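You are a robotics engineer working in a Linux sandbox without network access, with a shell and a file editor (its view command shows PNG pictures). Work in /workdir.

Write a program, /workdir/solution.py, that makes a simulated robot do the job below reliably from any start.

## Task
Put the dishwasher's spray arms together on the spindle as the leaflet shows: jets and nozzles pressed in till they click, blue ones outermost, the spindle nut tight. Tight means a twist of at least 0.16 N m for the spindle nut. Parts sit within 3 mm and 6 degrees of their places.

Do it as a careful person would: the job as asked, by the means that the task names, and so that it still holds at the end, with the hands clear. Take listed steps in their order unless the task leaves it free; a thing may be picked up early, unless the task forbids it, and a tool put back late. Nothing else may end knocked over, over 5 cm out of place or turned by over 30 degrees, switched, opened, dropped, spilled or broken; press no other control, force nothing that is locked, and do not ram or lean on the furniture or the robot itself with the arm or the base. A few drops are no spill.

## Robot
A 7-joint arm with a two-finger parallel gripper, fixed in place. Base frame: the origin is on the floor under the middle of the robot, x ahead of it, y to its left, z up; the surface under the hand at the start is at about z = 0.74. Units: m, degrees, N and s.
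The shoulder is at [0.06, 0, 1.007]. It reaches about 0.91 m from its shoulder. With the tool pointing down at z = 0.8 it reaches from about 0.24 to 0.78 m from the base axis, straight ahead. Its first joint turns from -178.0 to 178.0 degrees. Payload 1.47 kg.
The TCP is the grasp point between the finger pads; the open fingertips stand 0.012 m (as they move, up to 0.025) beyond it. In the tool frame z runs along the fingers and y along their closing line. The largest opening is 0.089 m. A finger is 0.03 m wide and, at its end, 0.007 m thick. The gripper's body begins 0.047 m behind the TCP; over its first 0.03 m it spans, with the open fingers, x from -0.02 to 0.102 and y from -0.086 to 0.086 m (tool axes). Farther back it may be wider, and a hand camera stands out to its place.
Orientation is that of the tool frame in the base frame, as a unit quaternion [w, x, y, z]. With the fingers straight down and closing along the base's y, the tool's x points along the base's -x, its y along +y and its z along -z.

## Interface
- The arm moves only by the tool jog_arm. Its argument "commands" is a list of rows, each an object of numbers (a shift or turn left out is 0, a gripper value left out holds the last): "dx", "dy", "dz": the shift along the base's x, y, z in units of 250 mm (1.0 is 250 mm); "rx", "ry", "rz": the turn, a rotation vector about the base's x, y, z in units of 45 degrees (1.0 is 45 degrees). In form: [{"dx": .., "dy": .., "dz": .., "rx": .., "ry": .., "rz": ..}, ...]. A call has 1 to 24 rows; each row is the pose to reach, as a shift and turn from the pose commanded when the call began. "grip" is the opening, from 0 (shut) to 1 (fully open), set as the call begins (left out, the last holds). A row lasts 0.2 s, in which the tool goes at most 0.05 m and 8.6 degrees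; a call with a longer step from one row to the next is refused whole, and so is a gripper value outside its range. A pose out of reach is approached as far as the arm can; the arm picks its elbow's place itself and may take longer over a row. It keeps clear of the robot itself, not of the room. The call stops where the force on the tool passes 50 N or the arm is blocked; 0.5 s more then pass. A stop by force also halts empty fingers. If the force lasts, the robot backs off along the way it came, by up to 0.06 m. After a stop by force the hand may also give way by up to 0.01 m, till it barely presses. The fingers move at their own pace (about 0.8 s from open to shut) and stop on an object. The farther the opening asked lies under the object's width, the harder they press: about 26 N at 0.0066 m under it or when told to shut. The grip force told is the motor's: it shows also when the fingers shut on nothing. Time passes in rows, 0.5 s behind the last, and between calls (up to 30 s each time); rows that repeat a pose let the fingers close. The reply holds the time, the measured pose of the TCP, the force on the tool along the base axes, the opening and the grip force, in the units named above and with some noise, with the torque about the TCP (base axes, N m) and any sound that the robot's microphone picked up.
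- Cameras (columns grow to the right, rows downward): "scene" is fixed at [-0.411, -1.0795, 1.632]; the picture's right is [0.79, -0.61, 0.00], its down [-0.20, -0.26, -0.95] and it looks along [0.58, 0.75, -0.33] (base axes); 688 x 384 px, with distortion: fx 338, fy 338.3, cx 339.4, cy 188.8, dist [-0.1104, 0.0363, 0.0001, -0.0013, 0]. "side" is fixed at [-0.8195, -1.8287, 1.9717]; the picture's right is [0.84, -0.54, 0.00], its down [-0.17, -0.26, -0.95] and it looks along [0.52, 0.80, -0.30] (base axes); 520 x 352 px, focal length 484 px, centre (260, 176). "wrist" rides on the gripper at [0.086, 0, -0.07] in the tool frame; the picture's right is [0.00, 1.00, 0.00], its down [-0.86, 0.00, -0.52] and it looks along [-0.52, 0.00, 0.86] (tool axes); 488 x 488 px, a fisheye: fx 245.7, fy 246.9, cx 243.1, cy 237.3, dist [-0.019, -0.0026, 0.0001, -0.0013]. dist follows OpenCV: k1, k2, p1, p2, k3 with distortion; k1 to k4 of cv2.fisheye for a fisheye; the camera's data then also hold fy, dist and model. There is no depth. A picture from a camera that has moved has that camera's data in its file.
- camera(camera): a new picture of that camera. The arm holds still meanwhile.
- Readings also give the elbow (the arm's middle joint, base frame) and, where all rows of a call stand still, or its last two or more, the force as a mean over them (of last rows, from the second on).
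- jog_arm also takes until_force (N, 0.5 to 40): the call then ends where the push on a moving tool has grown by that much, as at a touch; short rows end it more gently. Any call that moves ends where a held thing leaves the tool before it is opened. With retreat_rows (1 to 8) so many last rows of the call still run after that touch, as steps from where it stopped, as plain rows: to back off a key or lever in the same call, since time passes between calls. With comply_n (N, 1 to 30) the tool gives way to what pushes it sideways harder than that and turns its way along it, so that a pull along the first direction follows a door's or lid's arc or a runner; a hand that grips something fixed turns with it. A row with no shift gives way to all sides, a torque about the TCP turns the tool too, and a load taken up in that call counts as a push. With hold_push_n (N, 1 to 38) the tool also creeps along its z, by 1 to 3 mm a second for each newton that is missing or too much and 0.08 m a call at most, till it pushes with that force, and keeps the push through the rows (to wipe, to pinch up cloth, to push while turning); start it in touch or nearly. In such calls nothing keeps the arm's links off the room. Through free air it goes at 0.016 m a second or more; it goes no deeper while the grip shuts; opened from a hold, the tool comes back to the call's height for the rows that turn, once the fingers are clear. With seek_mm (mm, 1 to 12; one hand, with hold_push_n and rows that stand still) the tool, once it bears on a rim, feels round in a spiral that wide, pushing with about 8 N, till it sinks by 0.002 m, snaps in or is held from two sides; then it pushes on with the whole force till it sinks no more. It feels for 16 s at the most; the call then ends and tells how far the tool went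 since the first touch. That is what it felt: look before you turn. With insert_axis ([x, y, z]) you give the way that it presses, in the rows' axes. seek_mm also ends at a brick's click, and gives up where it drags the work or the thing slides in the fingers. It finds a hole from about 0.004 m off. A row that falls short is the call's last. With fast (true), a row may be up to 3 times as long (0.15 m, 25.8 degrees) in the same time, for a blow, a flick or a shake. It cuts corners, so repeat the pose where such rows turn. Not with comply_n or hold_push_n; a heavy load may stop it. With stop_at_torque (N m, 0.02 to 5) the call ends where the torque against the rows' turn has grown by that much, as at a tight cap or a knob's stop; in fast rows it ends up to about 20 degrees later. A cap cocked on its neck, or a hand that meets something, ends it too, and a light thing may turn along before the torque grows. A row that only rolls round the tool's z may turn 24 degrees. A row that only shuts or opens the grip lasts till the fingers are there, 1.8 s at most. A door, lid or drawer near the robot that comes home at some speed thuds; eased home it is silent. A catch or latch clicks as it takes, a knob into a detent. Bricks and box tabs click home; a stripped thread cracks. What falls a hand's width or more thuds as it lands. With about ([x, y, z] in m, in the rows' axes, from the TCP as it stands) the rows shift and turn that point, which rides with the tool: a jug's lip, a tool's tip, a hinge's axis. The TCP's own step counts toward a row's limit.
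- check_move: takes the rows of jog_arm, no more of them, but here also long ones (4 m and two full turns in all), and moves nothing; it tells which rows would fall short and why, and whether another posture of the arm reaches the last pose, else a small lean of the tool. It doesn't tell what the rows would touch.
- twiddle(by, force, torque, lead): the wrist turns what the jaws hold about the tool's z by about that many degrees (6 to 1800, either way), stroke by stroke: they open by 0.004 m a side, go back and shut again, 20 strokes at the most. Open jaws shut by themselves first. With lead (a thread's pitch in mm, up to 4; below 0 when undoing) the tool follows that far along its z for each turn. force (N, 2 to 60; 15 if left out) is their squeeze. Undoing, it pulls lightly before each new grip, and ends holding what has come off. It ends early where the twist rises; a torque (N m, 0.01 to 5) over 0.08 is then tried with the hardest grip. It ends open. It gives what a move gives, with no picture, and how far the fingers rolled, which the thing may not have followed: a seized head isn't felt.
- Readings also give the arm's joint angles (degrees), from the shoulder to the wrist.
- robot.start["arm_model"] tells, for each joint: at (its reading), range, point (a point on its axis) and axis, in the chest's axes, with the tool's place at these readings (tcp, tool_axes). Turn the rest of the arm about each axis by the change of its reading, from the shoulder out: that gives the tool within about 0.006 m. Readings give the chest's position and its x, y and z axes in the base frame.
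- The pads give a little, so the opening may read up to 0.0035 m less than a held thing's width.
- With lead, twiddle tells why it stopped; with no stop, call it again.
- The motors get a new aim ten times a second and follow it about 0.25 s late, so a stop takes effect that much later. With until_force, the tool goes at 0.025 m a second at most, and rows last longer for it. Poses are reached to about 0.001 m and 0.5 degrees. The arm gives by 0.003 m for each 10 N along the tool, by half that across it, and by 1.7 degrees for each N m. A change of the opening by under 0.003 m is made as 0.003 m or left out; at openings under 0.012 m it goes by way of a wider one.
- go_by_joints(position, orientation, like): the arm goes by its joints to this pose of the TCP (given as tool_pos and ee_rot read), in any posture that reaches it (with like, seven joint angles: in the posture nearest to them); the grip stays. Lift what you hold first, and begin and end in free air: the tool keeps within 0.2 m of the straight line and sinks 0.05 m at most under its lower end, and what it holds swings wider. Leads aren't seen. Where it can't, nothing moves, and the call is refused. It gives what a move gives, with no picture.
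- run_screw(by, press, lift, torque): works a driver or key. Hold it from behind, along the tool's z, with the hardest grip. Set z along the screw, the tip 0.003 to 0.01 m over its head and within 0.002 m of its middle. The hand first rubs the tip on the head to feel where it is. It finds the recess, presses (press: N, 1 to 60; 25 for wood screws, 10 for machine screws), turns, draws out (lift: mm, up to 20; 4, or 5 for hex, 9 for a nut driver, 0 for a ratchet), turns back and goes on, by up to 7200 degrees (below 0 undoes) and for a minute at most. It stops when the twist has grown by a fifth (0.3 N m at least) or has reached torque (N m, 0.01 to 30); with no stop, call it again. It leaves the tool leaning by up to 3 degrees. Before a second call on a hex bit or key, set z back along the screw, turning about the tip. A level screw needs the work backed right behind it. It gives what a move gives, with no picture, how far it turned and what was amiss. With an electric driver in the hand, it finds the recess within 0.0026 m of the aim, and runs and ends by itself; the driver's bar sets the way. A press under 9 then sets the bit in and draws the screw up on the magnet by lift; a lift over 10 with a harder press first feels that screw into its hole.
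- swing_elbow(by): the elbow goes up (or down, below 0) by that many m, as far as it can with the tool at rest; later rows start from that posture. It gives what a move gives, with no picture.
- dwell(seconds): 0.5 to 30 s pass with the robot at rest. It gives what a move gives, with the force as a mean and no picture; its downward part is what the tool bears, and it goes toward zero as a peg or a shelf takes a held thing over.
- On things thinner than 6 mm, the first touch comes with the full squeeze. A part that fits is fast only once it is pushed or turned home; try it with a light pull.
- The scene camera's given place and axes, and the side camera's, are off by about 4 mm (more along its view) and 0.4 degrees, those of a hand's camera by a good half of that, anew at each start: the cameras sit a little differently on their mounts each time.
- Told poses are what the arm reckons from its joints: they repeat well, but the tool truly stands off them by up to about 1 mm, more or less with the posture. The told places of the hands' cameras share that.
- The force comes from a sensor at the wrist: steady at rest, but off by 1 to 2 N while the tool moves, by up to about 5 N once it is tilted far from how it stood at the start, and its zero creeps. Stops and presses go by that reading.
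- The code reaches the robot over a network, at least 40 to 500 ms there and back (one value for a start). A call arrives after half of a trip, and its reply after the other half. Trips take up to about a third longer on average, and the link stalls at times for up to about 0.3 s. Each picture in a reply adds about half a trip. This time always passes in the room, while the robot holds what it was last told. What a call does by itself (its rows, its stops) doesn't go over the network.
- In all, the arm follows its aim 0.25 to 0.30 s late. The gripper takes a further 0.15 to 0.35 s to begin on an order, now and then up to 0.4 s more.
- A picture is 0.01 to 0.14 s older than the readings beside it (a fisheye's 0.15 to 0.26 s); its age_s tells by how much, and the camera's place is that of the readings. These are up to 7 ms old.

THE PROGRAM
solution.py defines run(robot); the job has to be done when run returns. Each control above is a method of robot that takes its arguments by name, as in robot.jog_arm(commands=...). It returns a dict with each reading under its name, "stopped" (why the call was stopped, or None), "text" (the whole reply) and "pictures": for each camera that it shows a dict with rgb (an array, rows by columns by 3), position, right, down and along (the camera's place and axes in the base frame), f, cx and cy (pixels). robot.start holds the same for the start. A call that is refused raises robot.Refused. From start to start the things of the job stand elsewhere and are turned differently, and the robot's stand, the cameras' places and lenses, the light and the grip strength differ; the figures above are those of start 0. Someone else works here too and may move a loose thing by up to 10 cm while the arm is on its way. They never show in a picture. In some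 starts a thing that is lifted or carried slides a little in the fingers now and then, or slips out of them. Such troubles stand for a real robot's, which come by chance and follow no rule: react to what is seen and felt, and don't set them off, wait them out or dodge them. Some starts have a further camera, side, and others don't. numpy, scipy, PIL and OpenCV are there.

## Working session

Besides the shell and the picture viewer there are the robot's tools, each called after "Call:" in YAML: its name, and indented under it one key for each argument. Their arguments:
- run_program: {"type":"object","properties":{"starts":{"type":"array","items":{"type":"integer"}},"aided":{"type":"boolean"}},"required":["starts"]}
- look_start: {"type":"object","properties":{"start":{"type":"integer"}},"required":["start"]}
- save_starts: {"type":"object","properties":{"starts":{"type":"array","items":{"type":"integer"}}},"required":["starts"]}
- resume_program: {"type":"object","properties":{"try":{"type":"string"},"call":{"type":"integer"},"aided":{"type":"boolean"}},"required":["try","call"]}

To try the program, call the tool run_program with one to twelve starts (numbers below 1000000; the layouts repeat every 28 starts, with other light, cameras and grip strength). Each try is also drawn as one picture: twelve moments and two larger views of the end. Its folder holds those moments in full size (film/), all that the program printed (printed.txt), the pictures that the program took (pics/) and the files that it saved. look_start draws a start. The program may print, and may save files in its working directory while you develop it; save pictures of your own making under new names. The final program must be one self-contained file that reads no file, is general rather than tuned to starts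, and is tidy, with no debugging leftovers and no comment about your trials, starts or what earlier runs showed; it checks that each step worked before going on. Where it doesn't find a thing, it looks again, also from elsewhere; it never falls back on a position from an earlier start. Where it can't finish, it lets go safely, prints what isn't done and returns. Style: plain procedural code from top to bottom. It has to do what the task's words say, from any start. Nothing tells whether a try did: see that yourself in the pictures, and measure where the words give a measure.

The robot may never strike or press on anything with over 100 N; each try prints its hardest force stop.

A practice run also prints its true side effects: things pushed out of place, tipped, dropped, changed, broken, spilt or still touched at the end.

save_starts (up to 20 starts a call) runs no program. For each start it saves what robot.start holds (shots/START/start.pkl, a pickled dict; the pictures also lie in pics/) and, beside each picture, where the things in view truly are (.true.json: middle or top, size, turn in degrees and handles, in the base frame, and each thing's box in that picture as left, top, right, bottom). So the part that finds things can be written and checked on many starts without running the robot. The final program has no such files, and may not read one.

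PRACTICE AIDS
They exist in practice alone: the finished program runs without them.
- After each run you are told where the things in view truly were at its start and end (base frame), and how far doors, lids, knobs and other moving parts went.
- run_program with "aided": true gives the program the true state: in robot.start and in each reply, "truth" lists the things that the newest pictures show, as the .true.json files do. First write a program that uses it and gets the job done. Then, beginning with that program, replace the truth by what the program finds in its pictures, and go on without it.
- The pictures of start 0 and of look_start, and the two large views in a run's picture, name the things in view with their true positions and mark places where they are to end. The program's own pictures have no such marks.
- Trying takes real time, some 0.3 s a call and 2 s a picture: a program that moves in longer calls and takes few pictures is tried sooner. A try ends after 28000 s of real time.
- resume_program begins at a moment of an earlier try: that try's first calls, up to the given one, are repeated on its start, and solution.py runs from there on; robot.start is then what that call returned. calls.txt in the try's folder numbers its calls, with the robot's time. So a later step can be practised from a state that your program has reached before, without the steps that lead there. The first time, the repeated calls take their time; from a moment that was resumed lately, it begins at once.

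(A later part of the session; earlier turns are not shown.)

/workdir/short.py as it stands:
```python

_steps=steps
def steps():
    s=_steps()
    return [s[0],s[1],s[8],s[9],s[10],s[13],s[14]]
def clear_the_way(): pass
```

View /workdir/tmp/a.png

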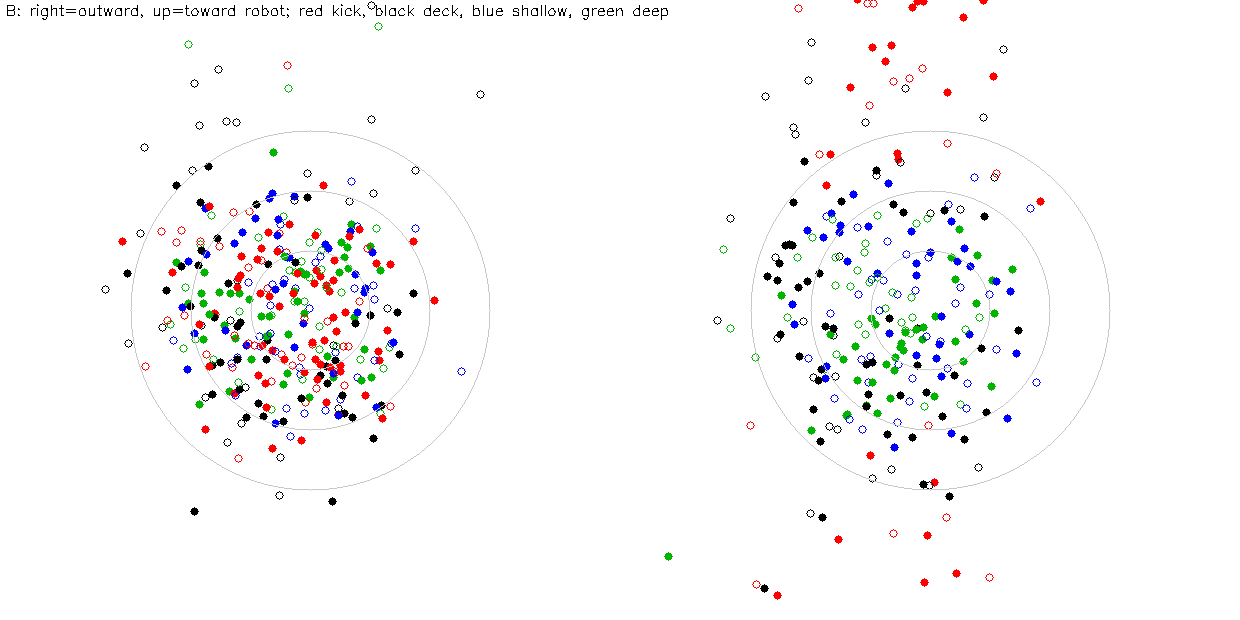

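```bash
cd /workdir && ls && wc -l src/*.py dev.py exp.py short.py && cat build.py && cat src/a_head.py src/b_arm.py src/c_world.py
```

```text
build.py
dev.py
exp.py
kin.py
lib0.py
mot.py
p.py
pics
runs
short.py
shots
solution.py
src
start0
t_cal.py
tmp
vis0.py
   72 src/a_head.py
   69 src/b_arm.py
   89 src/c_world.py
  112 src/d_fit.py
   53 src/e_shapes.py
  211 src/f_see.py
  127 src/g_move.py
  163 src/h_plan.py
  162 src/i_survey.py
  504 src/j_job.py
   47 dev.py
   44 exp.py
    6 short.py
 1659 total
import glob,sys
src=''.join(open(f).read() for f in sorted(glob.glob('/workdir/src/[a-z]_*.py'))).rstrip()+'\n'
if __name__=='__main__':
    open('/workdir/solution.py','w').write(src+''.join('\n'+open(f).read() for f in sys.argv[1:]))
"""Assembles the dishwasher's spray arms on their spindle, guided by the wrist camera and the wrist's force."""
import itertools

import cv2
import numpy as np
from scipy import ndimage
from scipy.spatial.transform import Rotation

MM = 0.001
TABLE = 0.74
EYE3 = np.eye(3)
X, Y, Z = EYE3


class Trouble(Exception):
    """A step that did not work out."""


class Refusal(Trouble):
    """An order that the robot did not take."""


# ---------------------------------------------------------------- geometry

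def unit(v):
    return v / np.maximum(np.linalg.norm(v, axis=-1, keepdims=True), 1e-12)


def norm(v):
    return np.linalg.norm(v, axis=-1)


def rot(axis, degrees):
    """Rotation matrices about the x (0), y (1) or z (2) axis."""
    angle = np.radians(np.asarray(degrees, float))
    i, j = (axis + 1) % 3, (axis + 2) % 3
    R = np.zeros(angle.shape + (3, 3))
    R[..., axis, axis] = 1
    R[..., i, i] = R[..., j, j] = np.cos(angle)
    R[..., j, i], R[..., i, j] = np.sin(angle), -np.sin(angle)
    return R


def turned(vector):
    return Rotation.from_rotvec(vector, degrees=True).as_matrix()


def turn_of(R):
    return Rotation.from_matrix(R).as_rotvec(degrees=True)


def heading(v):
    return float(np.degrees(np.arctan2(v[1], v[0])))


def angle_between(a, b):
    return float(np.degrees(np.arccos(np.clip(unit(a) @ unit(b), -1, 1))))


def wrapped(degrees):
    return (degrees + 180) % 360 - 180


def tool(yaw, pitch=0.0, roll=0.0):
    """The tool pointing down with its camera toward yaw; pitch leans the fingers that way too."""
    return rot(2, yaw) @ rot(0, roll) @ rot(1, 180 - pitch) @ rot(2, 180)


def lying(yaw, tilt=0.0):
    """A jet on its side with its stem toward yaw, raised by tilt."""
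    return rot(2, yaw) @ rot(1, -90 - tilt)


# ---------------------------------------------------------------- the arm's joints

SHOULDER = np.array([0.06, 0, 1.007])
UPPER_ARM, FOREARM, HAND = np.array([[0.0525, 0, 0.293], [-0.0775, 0, 0.3425], [-0.076, 0, 0.2468]])
LOWEST, HIGHEST = np.array([[-175, -116, -175, -3, -175, -95, -175], [175, 118, 175, 181, 175, 178, 175]])


def forward(q):
    """The TCP, the tool's axes and balls' centres along the forearm, for joint angles q."""
    upper = rot(2, q[..., 0]) @ rot(1, q[..., 1]) @ rot(2, q[..., 2])
    fore = upper @ rot(1, q[..., 3])
    hand = fore @ rot(2, q[..., 4]) @ rot(1, q[..., 5])
    elbow = SHOULDER + upper @ UPPER_ARM
    wrist = elbow + fore @ FOREARM
    back, across = -0.07 * fore[..., 2], 0.05 * hand[..., 1]
    links = [wrist, wrist + across, wrist - across, wrist + back, wrist + 2 * back, wrist + 3 * back, (wrist + 3 * back + elbow) / 2, elbow]
    return wrist + hand @ HAND, hand @ rot(2, q[..., 6] + 180), np.stack(links, -2)


def postures(p, R):
    """All joint angles that reach a pose, with the last joint taken in small steps."""
    q7 = np.arange(-171.0, 172, 3)
    hand = R @ rot(2, -q7 - 180)
    span = p - hand @ HAND - SHOULDER
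    a, b = norm(UPPER_ARM), norm(FOREARM)
    cosine = (norm(span) ** 2 - a * a - b * b) / (2 * a * b)
    q4 = np.degrees(np.arccos(np.clip(cosine, -1, 1)) + np.arctan2(UPPER_ARM[0], UPPER_ARM[2]) - np.arctan2(FOREARM[0], FOREARM[2]))
    bend = rot(1, q4)
    chord, n = unit(UPPER_ARM + bend @ FOREARM), unit(span)
    own = np.stack([chord, np.cross(Y, chord), np.broadcast_to(Y, chord.shape)], -1)
    fore = np.einsum('nij,ni->nj', own, bend[:, :, 2])
    along = np.sum(hand[:, :, 1] * n, 1)
    u = unit(hand[:, :, 1] - along[:, None] * n)
    k = -fore[:, 0] * along / (fore[:, 1] * np.sqrt(np.maximum(1 - along ** 2, 1e-12)) + 1e-15)
    found = []
    for side in (1, -1):
        m = k[:, None] * u + side * np.sqrt(np.maximum(1 - k * k, 0))[:, None] * np.cross(n, u)
        upper = np.stack([n, m, np.cross(n, m)], -1) @ own.transpose(0, 2, 1)
        rest = (upper @ bend).transpose(0, 2, 1) @ hand
        for s in (1, -1):
            q = np.degrees([np.arctan2(s * upper[:, 1, 2], s * upper[:, 0, 2]), s * np.arccos(np.clip(upper[:, 2, 2], -1, 1)),
                            np.arctan2(s * upper[:, 2, 1], -s * upper[:, 2, 0]), np.radians(q4),
                            np.arctan2(-rest[:, 0, 1], rest[:, 1, 1]), np.arctan2(-rest[:, 2, 0], rest[:, 2, 2]), np.radians(q7)])
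            found.append(q.T[(np.abs(cosine) < 1) & (np.abs(k) < 1)])
    q = np.concatenate(found)
    return q[np.all((q > LOWEST) & (q < HIGHEST), 1)]


def arm_gap(q, among):
    return clearance(forward(q)[2], np.array([50, 45, 45, 55, 55, 55, 60, 70]) * MM, among)


def best_posture(p, R, among, near=None, pull=1 / 150):
    """The posture for a pose that keeps best clear of joint limits, straight joints and the room, and its strain."""
    q = postures(p, R)
    if not len(q):
        return None, np.inf
    room = np.minimum(q - LOWEST, HIGHEST - q)
    room[:, 3] = np.minimum(q[:, 3] + 2, room[:, 3] + 15)
    strain = (np.sum((np.maximum(45 - room, 0) / 20) ** 2, 1) + (np.maximum(30 - np.abs(q[:, 5]), 0) / 12) ** 2
              + (np.maximum(50 - q[:, 3], 0) / 8) ** 2 + (q[:, 2] / 70) ** 2 + (q[:, 0] / 120) ** 2 + 1.5 * (q[:, 5] < 0))
    detour = np.zeros(len(q)) if near is None else norm(q - near) * pull
    few = np.argsort(strain + detour)[:30]
    q, strain, detour = q[few], strain[few], detour[few]
    strain = strain + (np.maximum(0.035 - arm_gap(q, among), 0) / 0.007) ** 2
    best = (strain + detour).argmin()
    return q[best], float(strain[best])


# ---------------------------------------------------------------- what stands where

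WORLD = {}
WIDEST = 0.0888


def tip_of(width):
    """How far the fingertips stand beyond the TCP at this opening."""
    return np.sqrt(0.055 ** 2 - (width / 2 - 0.009) ** 2) - 0.030


def corners(low, high):
    return np.array([[x, y, z] for x in (low[0], high[0]) for y in (low[1], high[1]) for z in (low[2], high[2])])


def block(centre, half, R=EYE3):
    return np.array(centre, float), R, np.array(half, float), 0.0


def drum(p, R, radius, bottom, top):
    return p + R[:, 2] * (top + bottom) / 2, R, np.array([0, 0, (top - bottom) / 2]), radius


def hull_of(solid, margin=0.0):
    centre, R, half, radius = solid
    half = half + margin
    if radius:
        return centre + np.vstack([circle(s * half[2] * Z, radius + margin, 16)[:, :3] for s in (1, -1)]) @ R.T
    return centre + corners(-half, half) @ R.T


def solids_of(part):
    kind, p, R = part['kind'], part['p'], part['R']
    if kind in ARMS:
        arm = ARMS[kind]
        body = block(p + R[:, 2] * arm['deck'] * MM / 2, np.array([arm['reach'], arm['side'] + 0.5, arm['deck'] / 2]) * MM, R)
        heads = [drum(p + R @ hole, R, 0.009, 0, 0.014) for hole in part.get('filled', ())]
        return [body, drum(p, R, arm['hub'] * MM, 0, arm['top'] * MM)] + heads
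    profile = PROFILES[kind]
    return [drum(p, R, max(r0, r1) * MM, h0 * MM, h1 * MM) for (r0, h0), (r1, h1) in zip(profile, profile[1:]) if h1 > h0]


def solids(without=(), parts=None):
    """Everything that the hand has to keep clear of."""
    parts = WORLD['parts'] if parts is None else parts
    return list(WORLD['fixed'].values()) + [s for part in parts if not any(part is w for w in without) for s in solids_of(part)]


def clearance(points, radii, among):
    """The least gap between sets of balls and the given solids, as far as it is under some centimetres."""
    least = np.full(points.shape[:-2], 0.05)
    low, high = points.reshape(-1, 3).min(0), points.reshape(-1, 3).max(0)
    for centre, R, half, radius in among:
        if np.any(np.maximum(low - centre, centre - high) - np.abs(R) @ half > radius + np.max(radii) + 0.05):
            continue
        d = np.abs((points - centre) @ R) - half
        flat = np.hypot(np.maximum(d[..., 0], 0), np.maximum(d[..., 1], 0)) + np.minimum(np.maximum(d[..., 0], d[..., 1]), 0) - radius
        gap = np.hypot(np.maximum(flat, 0), np.maximum(d[..., 2], 0)) + np.minimum(np.maximum(flat, d[..., 2]), 0)
        least = np.minimum(least, (gap - radii).min(-1))
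    return least


def hand_balls(width):
    """Balls that fill the hand, as x, y, z and radius in the tool's frame; the bulky parts with some room to spare."""
    tip, half, balls = tip_of(width) / MM, width / 2 / MM, []
    for s in (1, -1):
        balls += [(x, s * (half + 3.5), tip - z, 3.5) for x in np.linspace(-12.5, 12.5, 6) for z in (3.5, 8, 13, 19, 26, 33)]
        balls += [(x, s * (half + y), tip - 0.5, 0.5) for x in (-15, 15) for y in (0.5, 6.5)]
        balls += [(x * (13 - r), s * (half + y), tip - z, r) for x in (-1, 0, 1) for y, z, r in ((7, 7, 4.2), (7, 14, 6.5), (8, 24, 8), (9, 34, 9))]
        balls += [(x, s * (half + y), tip - z, r) for x in (-8, 0, 8) for y, z, r in ((11, 46, 11), (25, 61, 13))]
        balls += [(0, s * (half + 27), tip - 75, 18)]
    balls += [(x, y, -55, 10) for x in (-12, 12, 22) for y in (-12, 0, 12)]
    balls += [(0, y, -66, 25) for y in (-40, -20, 0, 20, 40)] + [(0, y, -93, 36) for y in (-25, 0, 25)]
    balls += [(0, 0, -125, 47), (0, 0, -160, 52), (0, 0, -200, 52), (0, 0, -245, 56), (90, 0, -78, 30), (60, 0, -105, 24)]
    return np.array(balls) * MM


def part_balls(part):
    balls = []
    for centre, R, half, radius in solids_of(part):
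        size = radius or half[1]
        balls += [np.r_[centre + x * R[:, 0], size] for x in np.linspace(-1, 1, int(half[0] / 0.008) + 1) * max(half[0] - size, 0)]
    return np.array(balls)


def hand_gap(p, R, balls, among):
    return clearance(p[..., None, :] + balls[:, :3] @ np.swapaxes(R, -1, -2), balls[:, 3], among)
```

```bash
cd /workdir && cat src/d_fit.py src/e_shapes.py
```

```text
# ---------------------------------------------------------------- the camera

def project(view, points):
    x, y, z = np.moveaxis((points - view['eye']) @ view['axes'].T, -1, 0)
    r = np.hypot(x, y) + 1e-12
    t = np.arctan2(r, z)
    k, tt = view['dist'], t * t
    scale = t * (1 + tt * (k[0] + tt * (k[1] + tt * (k[2] + tt * k[3])))) / r
    return np.stack([view['cx'] + view['f'] * scale * x, view['cy'] + view['fy'] * scale * y], -1)


def sample(image, pixels, method=cv2.INTER_LINEAR):
    return cv2.remap(image, pixels.astype(np.float32), None, method)


def circle(centre, radius, count=24):
    """Points of a level circle, each with its tangent."""
    spokes = rot(2, np.arange(count) * 360 / count)
    return np.hstack([centre + radius * spokes[:, :, 0], spokes[:, :, 1]])


def stroke(a, b, count):
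    """Points of a straight edge, each with its tangent."""
    a, b = np.array(a, float), np.array(b, float)
    along = (np.arange(count)[:, None] + 0.5) / count
    return np.hstack([a + along * (b - a), np.tile(unit(b - a), (count, 1))])


def outline(kind, eye):
    """The edges of a part that show from eye, in the part's own frame."""
    if kind in WIRES:
        return WIRES[kind]
    profile, rims = np.array(PROFILES[kind]) * MM, np.array(RIMS.get(kind, ())) * MM
    edges = [circle(h * Z, r, 24 if r < 0.02 else 48) for r, h in profile]
    for (r0, h0), (r1, h1) in zip(profile, profile[1:]):
        graze = (r0 + (r1 - r0) * (eye[2] - h0) / max(h1 - h0, 1e-9)) / max(norm(eye[:2]), 1e-9)
        if h1 > h0 and abs(graze) < 1:
            for side in (1, -1):
                spoke = rot(2, heading(eye) + side * np.degrees(np.arccos(graze)))[:, 0]
                edges.append(stroke(r0 * spoke + h0 * Z, r1 * spoke + h1 * Z, min(int((h1 - h0) / 0.0015) + 1, 20)))

    def meets(points, distances):
        ray = points[:, None, :3] + unit(eye - points[:, :3])[:, None] * distances[:, None]
        girth = np.interp(ray[..., 2], profile[:, 1] + 1e-8 * np.arange(len(profile)), profile[:, 0], 0, 0)
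        return (norm(ray[..., :2]) < girth - 1e-5).any(1)

    edges = np.vstack(edges)
    edges = np.vstack([edges[~meets(edges, -np.geomspace(1e-4, 0.003, 6))]]
                      + [circle(h * Z, r, 24 if r < 0.02 else 48) for r, h in rims if eye[2] > h + 0.02])
    return edges[~meets(edges, np.geomspace(1e-4, 0.15, 50))]


def find_edges(view, edges, reach):
    """For each expected edge point the nearest clear edge in the picture: its place, normal and weight."""
    pixels = project(view, edges[:, :3])
    along = unit(project(view, edges[:, :3] + 1e-4 * edges[:, 3:]) - pixels)
    normal = along[:, ::-1] * [1, -1]
    steps = np.arange(-reach - 0.75, reach + 0.76, 0.25)
    grid = pixels[:, None] + steps[:, None] * normal[:, None]
    colour = sum(sample(view['rgb'], grid + s * along[:, None], cv2.INTER_CUBIC) for s in (-0.7, 0, 0.7)) / 3
    slope, steps = norm(colour[:, 4:] - colour[:, :-4]), steps[3:-3]
    before, here, after = slope[:, :-2], slope[:, 1:-1], slope[:, 2:]
    merit = here * (here >= before) * (here > after) * np.exp(-0.7 * (steps / reach) ** 2)
    best = np.arange(len(edges)), merit.argmax(1)
    offset = steps[best[1]] + np.clip((before - after) / (8 * (before - 2 * here + after) - 1e-9), -0.2, 0.2)[best]
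    weight = np.clip((here[best] - 4) / 14, 0, 1) * (merit[best] > 0)
    seen = sample(view['clear'], pixels[None])[0] > 0.99
    return pixels + offset[:, None] * normal, normal, weight * seen, seen


def shifts(size, *directions):
    return [np.r_[size * np.asarray(d, float), 0, 0, 0] for d in directions]


def turns(size, *axes):
    return [np.r_[0, 0, 0, size * np.asarray(a, float)] for a in axes]


def fit(kind, p, R, views, freedoms, reaches=(3, 2, 1.5, 1.5)):
    """Moves a part's outline onto the pictures' edges, along freedoms that are scaled to their likely size.

    Returns the pose and the share of the outline that the pictures bear out.
    """
    basis, x = np.array(freedoms), np.zeros(len(freedoms))

    def placed(amounts):
        move = amounts @ basis
        return p + move[:3], turned(move[3:]) @ R

    def misses(amounts):
        at, turn = placed(amounts)
        return np.concatenate([np.sum((project(v, at + own @ turn.T) - spot) * normal, 1) for v, own, spot, normal in found])

    for reach in reaches:
        at, turn = placed(x)
        found, weights, seen = [], [], 0
        for view in views:
            own = outline(kind, (view['eye'] - at) @ turn)
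            spot, normal, weight, shown = find_edges(view, np.hstack([at + own[:, :3] @ turn.T, own[:, 3:] @ turn.T]), reach)
            found.append((view, own[:, :3], spot, normal))
            weights.append(weight)
            seen += shown.sum()
        weights, miss = np.concatenate(weights), misses(x)
        slopes = np.stack([(misses(x + 0.01 * e) - miss) / 0.01 for e in np.eye(len(x))], 1)
        step = np.zeros(len(x))
        for spread in (0.7, 0.4, 0.25, 0.2, 0.2):
            trust = weights / (1 + ((miss + slopes @ step) / (spread * reach)) ** 2) ** 2 / 0.5 ** 2
            step = -np.linalg.solve(slopes.T * trust @ slopes + np.eye(len(x)), slopes.T * trust @ miss + x)
        x = x + step
    return *placed(x), float(weights @ (np.abs(miss + slopes @ step) < 0.7) / max(seen, 12))


# ---------------------------------------------------------------- the shapes (mm, upright, from the face that they seat on)

JET = [(3.4, -10), (4.8, -8.3), (4.8, 0), (9, 0), (9, 12), (7, 14)]
PROFILES = {
    'grey jet': JET,
    'blue jet': JET,
    'nozzle': [(2.5, -10), (3.8, -8.3), (3.8, 0), (7.5, 0), (7.5, 11), (5.5, 13)],
    'ring': [(18, 0), (18, 10)],
    'spacer': [(12, 0), (12, 24)],
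    'nut': [(16, 0), (16, 18)],
    'spindle': [(45, 0), (45, 7), (20, 7), (20, 35), (6, 35), (6, 112), (4, 112), (4, 126)],
}
RIMS = {'ring': [(18, 10), (6.7, 10)], 'spacer': [(12, 24), (6.7, 24)], 'nut': [(4.5, 18)],
        'grey jet': [(7, 14), (2.2, 14)], 'blue jet': [(7, 14), (2.2, 14)], 'nozzle': [(5.5, 13), (1.8, 13)],
        'spindle': [(45, 7), (20, 35), (4, 126)]}
PLUGS = ('grey jet', 'blue jet', 'nozzle')
ARMS = {
    'wide arm': dict(reach=180, side=18, deck=18, hub=17, top=24, bore=5.15, holes=(50, 100, 150), rings=(150,), head=(7, 14), tips=0.07),
    'narrow arm': dict(reach=155, side=12, deck=14, hub=11, top=18, bore=4.2, holes=(60, 125), rings=(), head=(5.5, 13), tips=0.085),
}
COUNTS = {'ring': 1, 'wide arm': 1, 'grey jet': 4, 'blue jet': 2, 'spacer': 1, 'narrow arm': 1, 'nozzle': 4, 'nut': 1}
RACK_HOLES = [np.array([x, y, 16]) * MM for x in range(-100, 101, 50) for y in (-25, 25)]


def in_metres(edges):
    return np.vstack(edges) * [MM, MM, MM, 1, 1, 1]


def frame(x, y, z, long, short):
    return ([stroke([-x, s * y, z], [x, s * y, z], long) for s in (1, -1)]
            + [stroke([s * x, -y, z], [s * x, y, z], short) for s in (1, -1)])


def holes_of(kind):
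    return [np.array([side * x, 0, ARMS[kind]['deck']]) * MM for x in ARMS[kind]['holes'] for side in (1, -1)]


def arm_edges(kind, filled=()):
    """The edges on top of an arm, with a head in place of each hole that is filled."""
    arm = ARMS[kind]
    edges = frame(arm['reach'] - 12, arm['side'], arm['deck'], 50, 10) + [circle(arm['top'] * Z, r) for r in (arm['hub'], 6.7)]
    for hole in holes_of(kind):
        radius, height = arm['head'] if any(norm(hole - other) < MM for other in filled) else (arm['bore'], 0)
        edges += [circle(hole / MM + height * Z, radius)] + [circle(hole / MM, 12.4)] * (round(abs(hole[0]) / MM) in arm['rings'])
    return in_metres(edges)


WIRES = {kind: arm_edges(kind) for kind in ARMS}
WIRES['rack'] = in_metres(frame(125, 45, 16, 50, 20) + [circle(hole / MM, 6.1, 12) for hole in RACK_HOLES])
WIRES['foot'] = in_metres([circle(7 * Z, 45, 90)])
WIRES['leaflet'] = in_metres([stroke([0, -210, 3], [0, 210, 3], 100)])
```

```bash
cd /workdir && cat src/f_see.py src/g_move.py
```

```text
# ---------------------------------------------------------------- pictures

CAMERA_AT = np.array([0.0857, 0, -0.0695])
CAMERA_AXES = np.array([Y, -rot(1, -31.13)[:, 0], rot(1, -31.13)[:, 2]])


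def blot(mask, view, points):
    """Blanks what the hull of the points covers in a picture."""
    hull = cv2.convexHull(np.clip(project(view, points), -2000, 2000).astype(np.float32))
    cv2.fillConvexPoly(mask, np.round(hull * 8).astype(np.int32), 0, cv2.LINE_8, 3)


def make_view(picture, p, width):
    """A wrist picture with its corrected place, and masks of what the lens and the fingers leave free."""
    R = np.array([picture['right'], picture['down'], picture['along']]).T @ CAMERA_AXES
    view = {key: picture[key] for key in ('f', 'fy', 'cx', 'cy', 'dist')}
    view.update(rgb=picture['rgb'].astype(np.float32), p=p, R=R, eye=p + R @ WORLD['eye'], axes=WORLD['axes'] @ R.T)
    rows, columns = np.indices(view['rgb'].shape[:2])
    view['open'] = ((np.hypot(columns - view['cx'], rows - view['cy']) < 250) & (rows < 380)).astype(np.float32)
    view['clear'] = view['open'].copy()
    half, tip = width / 2 / MM, tip_of(width) / MM
    for s in (1, -1):
        for low, high in (((-16, half - 1, tip - 42), (18, half + 8, tip - 1)), ((-10, half, tip - 45), (12, half + 13, tip - 14)),
                          ((-18, half - 2, -45), (20, half + 20, tip - 37)), ((-18, 5, -50), (20, half + 45, tip - 50))):
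            blot(view['clear'], view, p + corners(low, high) * [MM, s * MM, MM] @ R.T)
    for solid in solids_of(WORLD['held']) if WORLD['held'] else ():
        blot(view['clear'], view, p + hull_of(solid, 0.002) @ R.T)
    return view


def finger_edges(width):
    half, tip, edges = width / 2 / MM, tip_of(width) / MM, []
    for s in (1, -1):
        edges += [stroke([-10, s * half, tip - 1.8], [12, s * half, tip - 1.8], 14),
                  stroke([-13.9, s * half, tip - 7], [-13.9, s * half, tip - 32], 14),
                  stroke([16.5, s * (half + 6.8), tip - 4], [16.5, s * (half + 6.8), tip - 16], 12),
                  stroke([16.5, s * (half + 3.2), tip - 2.9], [16.5, s * (half + 5.8), tip - 2.9], 6)]
    return in_metres(edges)


def calibrate(views, width):
    """Finds how the camera sits on its mount, from where the open fingers show in its pictures."""
    WIRES['fingers'] = finger_edges(width)
    seen = [dict(v, eye=np.zeros(3), axes=CAMERA_AXES, clear=v['open']) for v in views]
    p, R, support = fit('fingers', -CAMERA_AT, EYE3, seen, shifts(2 * MM, X, Y, Z) + turns(0.15, X, Y, Z), (9, 7, 5, 3, 2, 1.5, 1.5))
    if support < 0.5:
        raise Trouble('the fingers do not show clearly in the wrist camera')
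    WORLD['eye'], WORLD['axes'] = -p @ R, CAMERA_AXES @ R


def level_grid(low, high, step, z):
    x, y = np.meshgrid(np.arange(low[0], high[0], step), np.arange(low[1], high[1], step), indexing='ij')
    return np.stack([x, y, np.full_like(x, z)], -1)


def worth(view, points):
    """How much a picture tells about these points: more from near by and from straight above."""
    away = view['eye'] - points
    steep = away[..., 2] / norm(away)
    return np.clip(steep - 0.45, 0, 1) * steep * (0.3 / np.maximum(norm(away), 0.15)) ** 2


def search(kind, views, low, high, yaws, avoid=()):
    """The best match of a flat outline with the edges in all the pictures, among places from low to high."""
    wire, step = WIRES[kind], 2 * MM
    rim = int(norm(wire[:, :2]).max() / step) + 2
    grid = level_grid(np.array(low) - rim * step, np.array(high) + rim * step, step, TABLE + np.median(wire[:, 2]))
    field, total = 0, 0.02
    for view in views:
        pixels = project(view, grid)
        flat = sample(view['rgb'], pixels)
        slope = cv2.Sobel(flat, -1, 0, 1) + 1j * cv2.Sobel(flat, -1, 1, 0)
        weight = worth(view, grid) * cv2.erode(sample(view['clear'], pixels), np.ones((5, 5)))
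        field = field + weight * (slope ** 2).sum(2) / ((np.abs(slope) ** 2).sum(2) + 50 ** 2)
        total = total + weight
    field = (field / total * (clearance(grid[..., None, :], 0, avoid) > 0.004)).astype(np.complex64)
    best = (-1, None, None)
    for yaw in yaws:
        R = rot(2, yaw)
        stencil = np.zeros((2 * rim + 1, 2 * rim + 1), np.complex64)
        cells = np.round(wire[:, :3] @ R.T / step).astype(int) + rim
        np.add.at(stencil, (cells[:, 0], cells[:, 1]), -(wire[:, 3:] @ R.T @ [1, 1j, 0]) ** 2 / len(wire))
        score = sum(cv2.matchTemplate(part(field).copy(), part(stencil).copy(), cv2.TM_CCORR) for part in (np.real, np.imag))
        i, j = np.unravel_index(score.argmax(), score.shape)
        if score[i, j] > best[0]:
            best = (float(score[i, j]), np.r_[grid[i + rim, j + rim, :2], TABLE], R)
    return best


def tints(view):
    """How red, blue, brass-coloured and dark each pixel is, beside the table's own colour."""
    if 'tints' not in view:
        logs = np.log(cv2.GaussianBlur(view['rgb'], (0, 0), 0.6) + 10)
        light = logs.mean(2)
        plain = (view['clear'] > 0) & (np.ptp(logs, axis=2) < 0.3)
        plain &= light >= np.percentile(light[plain], 30)
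        r, g, b = np.moveaxis(logs - np.median(logs[plain], 0), -1, 0)
        span = int(0.05 * view['f'] / (view['eye'][2] - TABLE)) | 1
        lit = np.minimum(cv2.morphologyEx(light, cv2.MORPH_CLOSE, np.ones((span, span))), np.percentile(light[plain], 70))
        red, blue = np.clip((r - g - 0.2) / 0.3, 0, 1), np.clip((b - r - 0.33) / 0.3, 0, 1)
        brass = np.clip((g - b - 0.1) / 0.3, 0, 1) * (1 - red)
        dull = np.clip((lit - light - 0.12) / 0.2, 0, 1) * (1 - np.maximum(np.maximum(red, blue), brass))
        dull *= np.clip(np.maximum((b - r) / 0.1, (lit - light - 0.4) / 0.3), 0.3, 1)
        view['tints'] = dict(red=red, blue=blue, brass=brass, dull=dull)
    return view['tints']


TINTS = {'red': ('ring',), 'blue': ('blue jet',), 'brass': ('nozzle',), 'dull': ('grey jet', 'spacer', 'nut')}
TINT_OF = {kind: tint for tint, kinds in TINTS.items() for kind in kinds}


def ways_to_rest(kind, on_rack):
    """The turns in which a part can rest on a level top, each with the offset from its middle to its origin."""
    (_, bottom), *_, (_, top) = PROFILES[kind]
    if kind in PLUGS:
        ways = [lying(yaw) for yaw in range(0, 360, 15)] + [rot(0, 180)]
    else:
        ways = [EYE3] + [lying(yaw) for yaw in range(0, 180, 15)]
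    for R in ways:
        up = (top - bottom) / 2 if abs(R[2, 2]) > 0.5 else girth(kind) / 2 / MM
        yield R, (up * Z - R[:, 2] * (top + bottom) / 2) * MM
    if on_rack and kind in PLUGS:
        yield EYE3, np.zeros(3)


def girth(kind):
    return 2 * MM * (ARMS[kind]['side'] if kind in ARMS else max(r for r, _ in PROFILES[kind]))


def cover(mask, grid, view, points):
    """Marks what the hull of the points covers of a level grid, as the picture has it."""
    ray = points - view['eye']
    ray[:, 2] = np.minimum(ray[:, 2], -0.02)
    cells = (view['eye'] + ray * (grid[0, 0, 2] - view['eye'][2]) / ray[:, 2:] - grid[0, 0])[:, 1::-1] / (grid[1, 0, 0] - grid[0, 0, 0])
    cv2.fillConvexPoly(mask, np.round(cv2.convexHull(cells.astype(np.float32)) * 8).astype(np.int32), 1, cv2.LINE_8, 3)


def silhouette(kind, p, R, view, grid):
    mask = np.zeros(grid.shape[:2], np.uint8)
    hoops = [p + circle(h * MM * Z, r * MM, 16)[:, :3] @ R.T for r, h in PROFILES[kind]]
    for pair in zip(hoops, hoops[1:]):
        cover(mask, grid, view, np.vstack(pair))
    return mask


def top_view(view, tint, grid):
    """A tint on a level grid, and where it counts: not on the hand, nor on a big thing that has this tint too."""
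    hidden, pixels = np.zeros(grid.shape[:2], np.uint8), project(view, grid)
    big = [solid for name, solid in WORLD['fixed'].items() if name != 'table' and (name != 'rack' or tint == 'brass')]
    big += [solid for part in WORLD['parts'] if part['kind'] in ARMS or part.get('mounted') for solid in solids_of(part)]
    for solid in big:
        cover(hidden, grid, view, hull_of(solid, 0.001))
    return sample(tints(view)[tint], pixels), sample(view['clear'], pixels) * (1 - hidden)


def identify(tint, spot, views):
    """The part of this tint, and its pose, whose silhouette best fills a patch of the pictures."""
    on_rack = clearance(spot[None], 0, [WORLD['fixed']['rack']]) < 0
    floor = np.r_[spot[:2], TABLE + on_rack * RACK_HOLES[0][2]]
    grid = level_grid(spot - 0.0405, spot + 0.0405, MM, floor[2] + 0.009)
    patches = [(view, *top_view(view, tint, grid)) for view in views if worth(view, spot) > 0]
    patches = [(worth(view, spot) * counts[28:53, 28:53].mean() ** 2 + 1e-6, view, ((2 * flat - 1) * counts).astype(np.float32))
               for view, flat, counts in patches]
    patches = sorted(patches, key=lambda patch: -patch[0])[:2]
    found = []
    for kind in TINTS[tint]:
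        guesses = []
        for R, offset in ways_to_rest(kind, on_rack):
            score = 0
            for share, view, patch in patches:
                inside = silhouette(kind, floor + offset, R, view, grid[9:-9, 9:-9])
                stencil = 2 * inside.astype(np.float32) - cv2.dilate(inside, np.ones((7, 7)))
                score = score + share * cv2.matchTemplate(patch, stencil, cv2.TM_CCORR) / max(np.abs(stencil).sum(), 1)
            i, j = np.unravel_index(score.argmax(), score.shape)
            guesses.append((score[i, j] / sum(patch[0] for patch in patches), floor + offset + np.array([i - 9, j - 9, 0]) * MM, R))
        for match, p, R in sorted(guesses, key=lambda guess: -guess[0])[:4]:
            if match > 0.25:
                p, R, support = fit(kind, p, R, [patch[1] for patch in patches], resting_freedoms(kind, R))
                found.append(dict(kind=kind, p=p, R=R, support=support, merit=float(match) + support))
    return max(found, key=lambda part: part['merit'], default=None)


def resting_freedoms(kind, R):
    freedoms = shifts(3 * MM, X, Y) + shifts(0.3 * MM, Z)
    if kind in ARMS:
        return freedoms + turns(2, Z)
    return freedoms if abs(R[2, 2]) > 0.7 else freedoms + turns(10, Z) + turns(2, unit(np.cross(Z, R[:, 2])))


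def middle_of(part):
    profile = PROFILES.get(part['kind'], [(0, 0)])
    return part['p'] + part['R'][:, 2] * (profile[0][1] + profile[-1][1]) / 2 * MM


def small_parts(views, low, high):
    """The rings, sleeves, nuts, jets and nozzles that lie about between two corners, surest first."""
    grid, found, parts = level_grid(low, high, 2 * MM, TABLE + 0.009), [], []
    for tint in TINTS:
        mosaic, total = 0, 0.02
        for view in views:
            flat, counts = top_view(view, tint, grid)
            mosaic, total = mosaic + flat * counts * worth(view, grid), total + counts * worth(view, grid)
        mosaic = cv2.GaussianBlur(mosaic / total, (0, 0), 4.5 if tint in ('red', 'dull') else 2.5)
        peaks = np.argwhere((mosaic == ndimage.maximum_filter(mosaic, 9)) & (mosaic > 0.18))
        found += [identify(tint, grid[i, j], views) for i, j in peaks]
    for part in sorted(filter(None, found), key=lambda part: -part['merit']):
        if all(norm(middle_of(part) - middle_of(other)) > 0.012 for other in parts):
            parts.append(part)
    return parts


# ---------------------------------------------------------------- moving

def command(name, aim=None, **arguments):
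    """Gives the robot one order and keeps its readings, and the pose that the next rows will count from."""
    robot = WORLD['robot']
    try:
        WORLD['now'] = reply = getattr(robot, name)(**arguments)
    except robot.Refused as refusal:
        raise Refusal(f'the robot refused {name}: {refusal}') from None
    WORLD['aim'] = aim if aim and not reply['stopped'] else pose()
    return reply


def pose():
    w, x, y, z = WORLD['now']['ee_rot']
    return np.array(WORLD['now']['tool_pos']), Rotation.from_quat([x, y, z, w]).as_matrix()


def joints():
    return np.array(WORLD['now']['joint angles'])


def look():
    return make_view(WORLD['robot'].camera(camera='wrist')['pictures']['wrist'], pose()[0], WORLD['now']['width'])


def row(shift=np.zeros(3), turn=np.zeros(3)):
    return dict(zip(('dx', 'dy', 'dz', 'rx', 'ry', 'rz'), map(float, np.r_[shift / 0.25, turn / 45])))


def grip(width):
    return command('jog_arm', WORLD['aim'], commands=[row()], grip=float(np.clip(width / WIDEST, 0, 1)))['width']


def line(p, R=None, step=0.04, **options):
    """Goes straight to a pose. With until_force a touch may end it early; then the answer is True."""
    R, corrected = WORLD['aim'][1] if R is None else R, False
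    while True:
        start, facing = WORLD['aim']
        shift, turn = p - start, turn_of(R @ facing.T)
        needed = int(max(1, np.ceil(norm(shift) / step), np.ceil(norm(turn) / 8)))
        count = min(needed, 23)
        rows = [row(shift * i / needed, turn * i / needed) for i in [*range(1, count + 1), count]]
        aim = start + shift * count / needed, turned(turn * count / needed) @ facing
        stopped = command('jog_arm', aim, commands=rows, **options)['stopped']
        if stopped and 'until_force' in options and 'force' in stopped:
            return True
        error = norm(pose()[0] - aim[0])
        if stopped or error > (0.005 if corrected else 0.015) + 0.0015 * options.get('until_force', 0):
            raise Trouble(stopped or 'the arm fell short of its aim')
        if error > 0.0018 and not corrected and not options:
            WORLD['aim'], corrected = pose(), True
        elif count == needed:
            return False


def by_joints(q):
    """Turns all joints evenly toward a posture, for as long as the tool stays near a straight line; True once it is there."""
    for share in (1, 0.5, 0.25, 0.1):
        leg = joints() + share * (q - joints())
        path, (p, R, _) = forward(np.linspace(joints(), leg, 21))[0], forward(leg)
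        if norm(path - np.linspace(path[0], p, 21)).max() < 0.12 and path[:, 2].min() > min(path[0, 2], p[2]) - 0.03:
            x, y, z, w = map(float, Rotation.from_matrix(R).as_quat())
            try:
                stopped = command('go_by_joints', (p, R), position=p.tolist(), orientation=[w, x, y, z], like=leg.tolist())['stopped']
            except Refusal:
                continue
            if stopped or norm(pose()[0] - p) > 0.01:
                raise Trouble(stopped or 'the arm fell short of its aim')
            return share == 1
    line(p, R)
    return False


def route(p, R, q):
    """A way from here to a posture that keeps the arm, the hand and its load clear of everything, rising as far as it takes.

    Returns the posture to rise to in a straight line, if any, and those to pass by the joints.
    """
    among, (start, turn), held, now = solids(), pose(), WORLD['held'], joints()
    hand = hand_balls(WORLD['now']['width'])
    balls = np.vstack([hand, part_balls(held)]) if held else hand

    def way_out(at, facing, near, height):
        if height < at[2] + 0.003:
            return near
        for inward in (0, 0.4, 1, 2):
            end = at + (height - at[2]) * (Z - inward * unit(at * [1, 1, 0]))
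            posture = best_posture(end, facing, among, near, 1 / 10)[0]
            gaps = hand_gap(np.linspace(at, end, 15), facing, hand, among)
            if posture is not None and norm(posture - near) < 75 and posture[3] > min(near[3], 40) and gaps.min() > min(gaps[0], 0.004) - MM:
                return posture
        return None

    def sweep_gap(a, b):
        path = np.linspace(a, b, int(np.abs(b - a).max() / 2) + 3)
        return min(hand_gap(*forward(path)[:2], balls, among).min(), arm_gap(path, among).min())

    heights = (0, 0.86, 0.9, 0.94, 1.0, 1.06)
    outs, ins = [way_out(start, turn, now, z) for z in heights], [way_out(p, R, q, z) for z in heights]
    middle, tucked = (np.array([heading(start + p), lean, 0, 105 - lean, 0, 70, (now[6] + q[6]) / 2]) for lean in (15, -15))
    ends = sorted({(id(a), id(b)): (i + j, a, b) for i, a in enumerate(outs) for j, b in enumerate(ins)
                   if a is not None and b is not None}.values(), key=lambda end: end[0])
    for margin, via in ((0.028, []), (0.028, [middle]), (0.028, [tucked]), (0.015, []), (0.015, [tucked])):
        for _, first, last in ends:
            stops = [first, *via, last]
            if all(sweep_gap(a, b) > margin for a, b in zip(stops, stops[1:])):
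                return None if first is now else first, stops[1:]
    raise Trouble('there is no clear way')


def travel(p, R, q=None):
    """Goes to a pose in free air. The way is checked anew after each leg, as the arm has a say in its posture."""
    q = best_posture(p, R, solids(), joints())[0] if q is None else q
    if q is None:
        raise Trouble('a pose is out of reach')
    for _ in range(14):
        rise, stops = route(p, R, q)
        if rise is not None:
            line(forward(rise)[0])
        elif by_joints(stops[0]) and len(stops) == 1:
            if stops[0] is not q:
                line(p, R)
            return
    raise Trouble('the arm does not get there')
```

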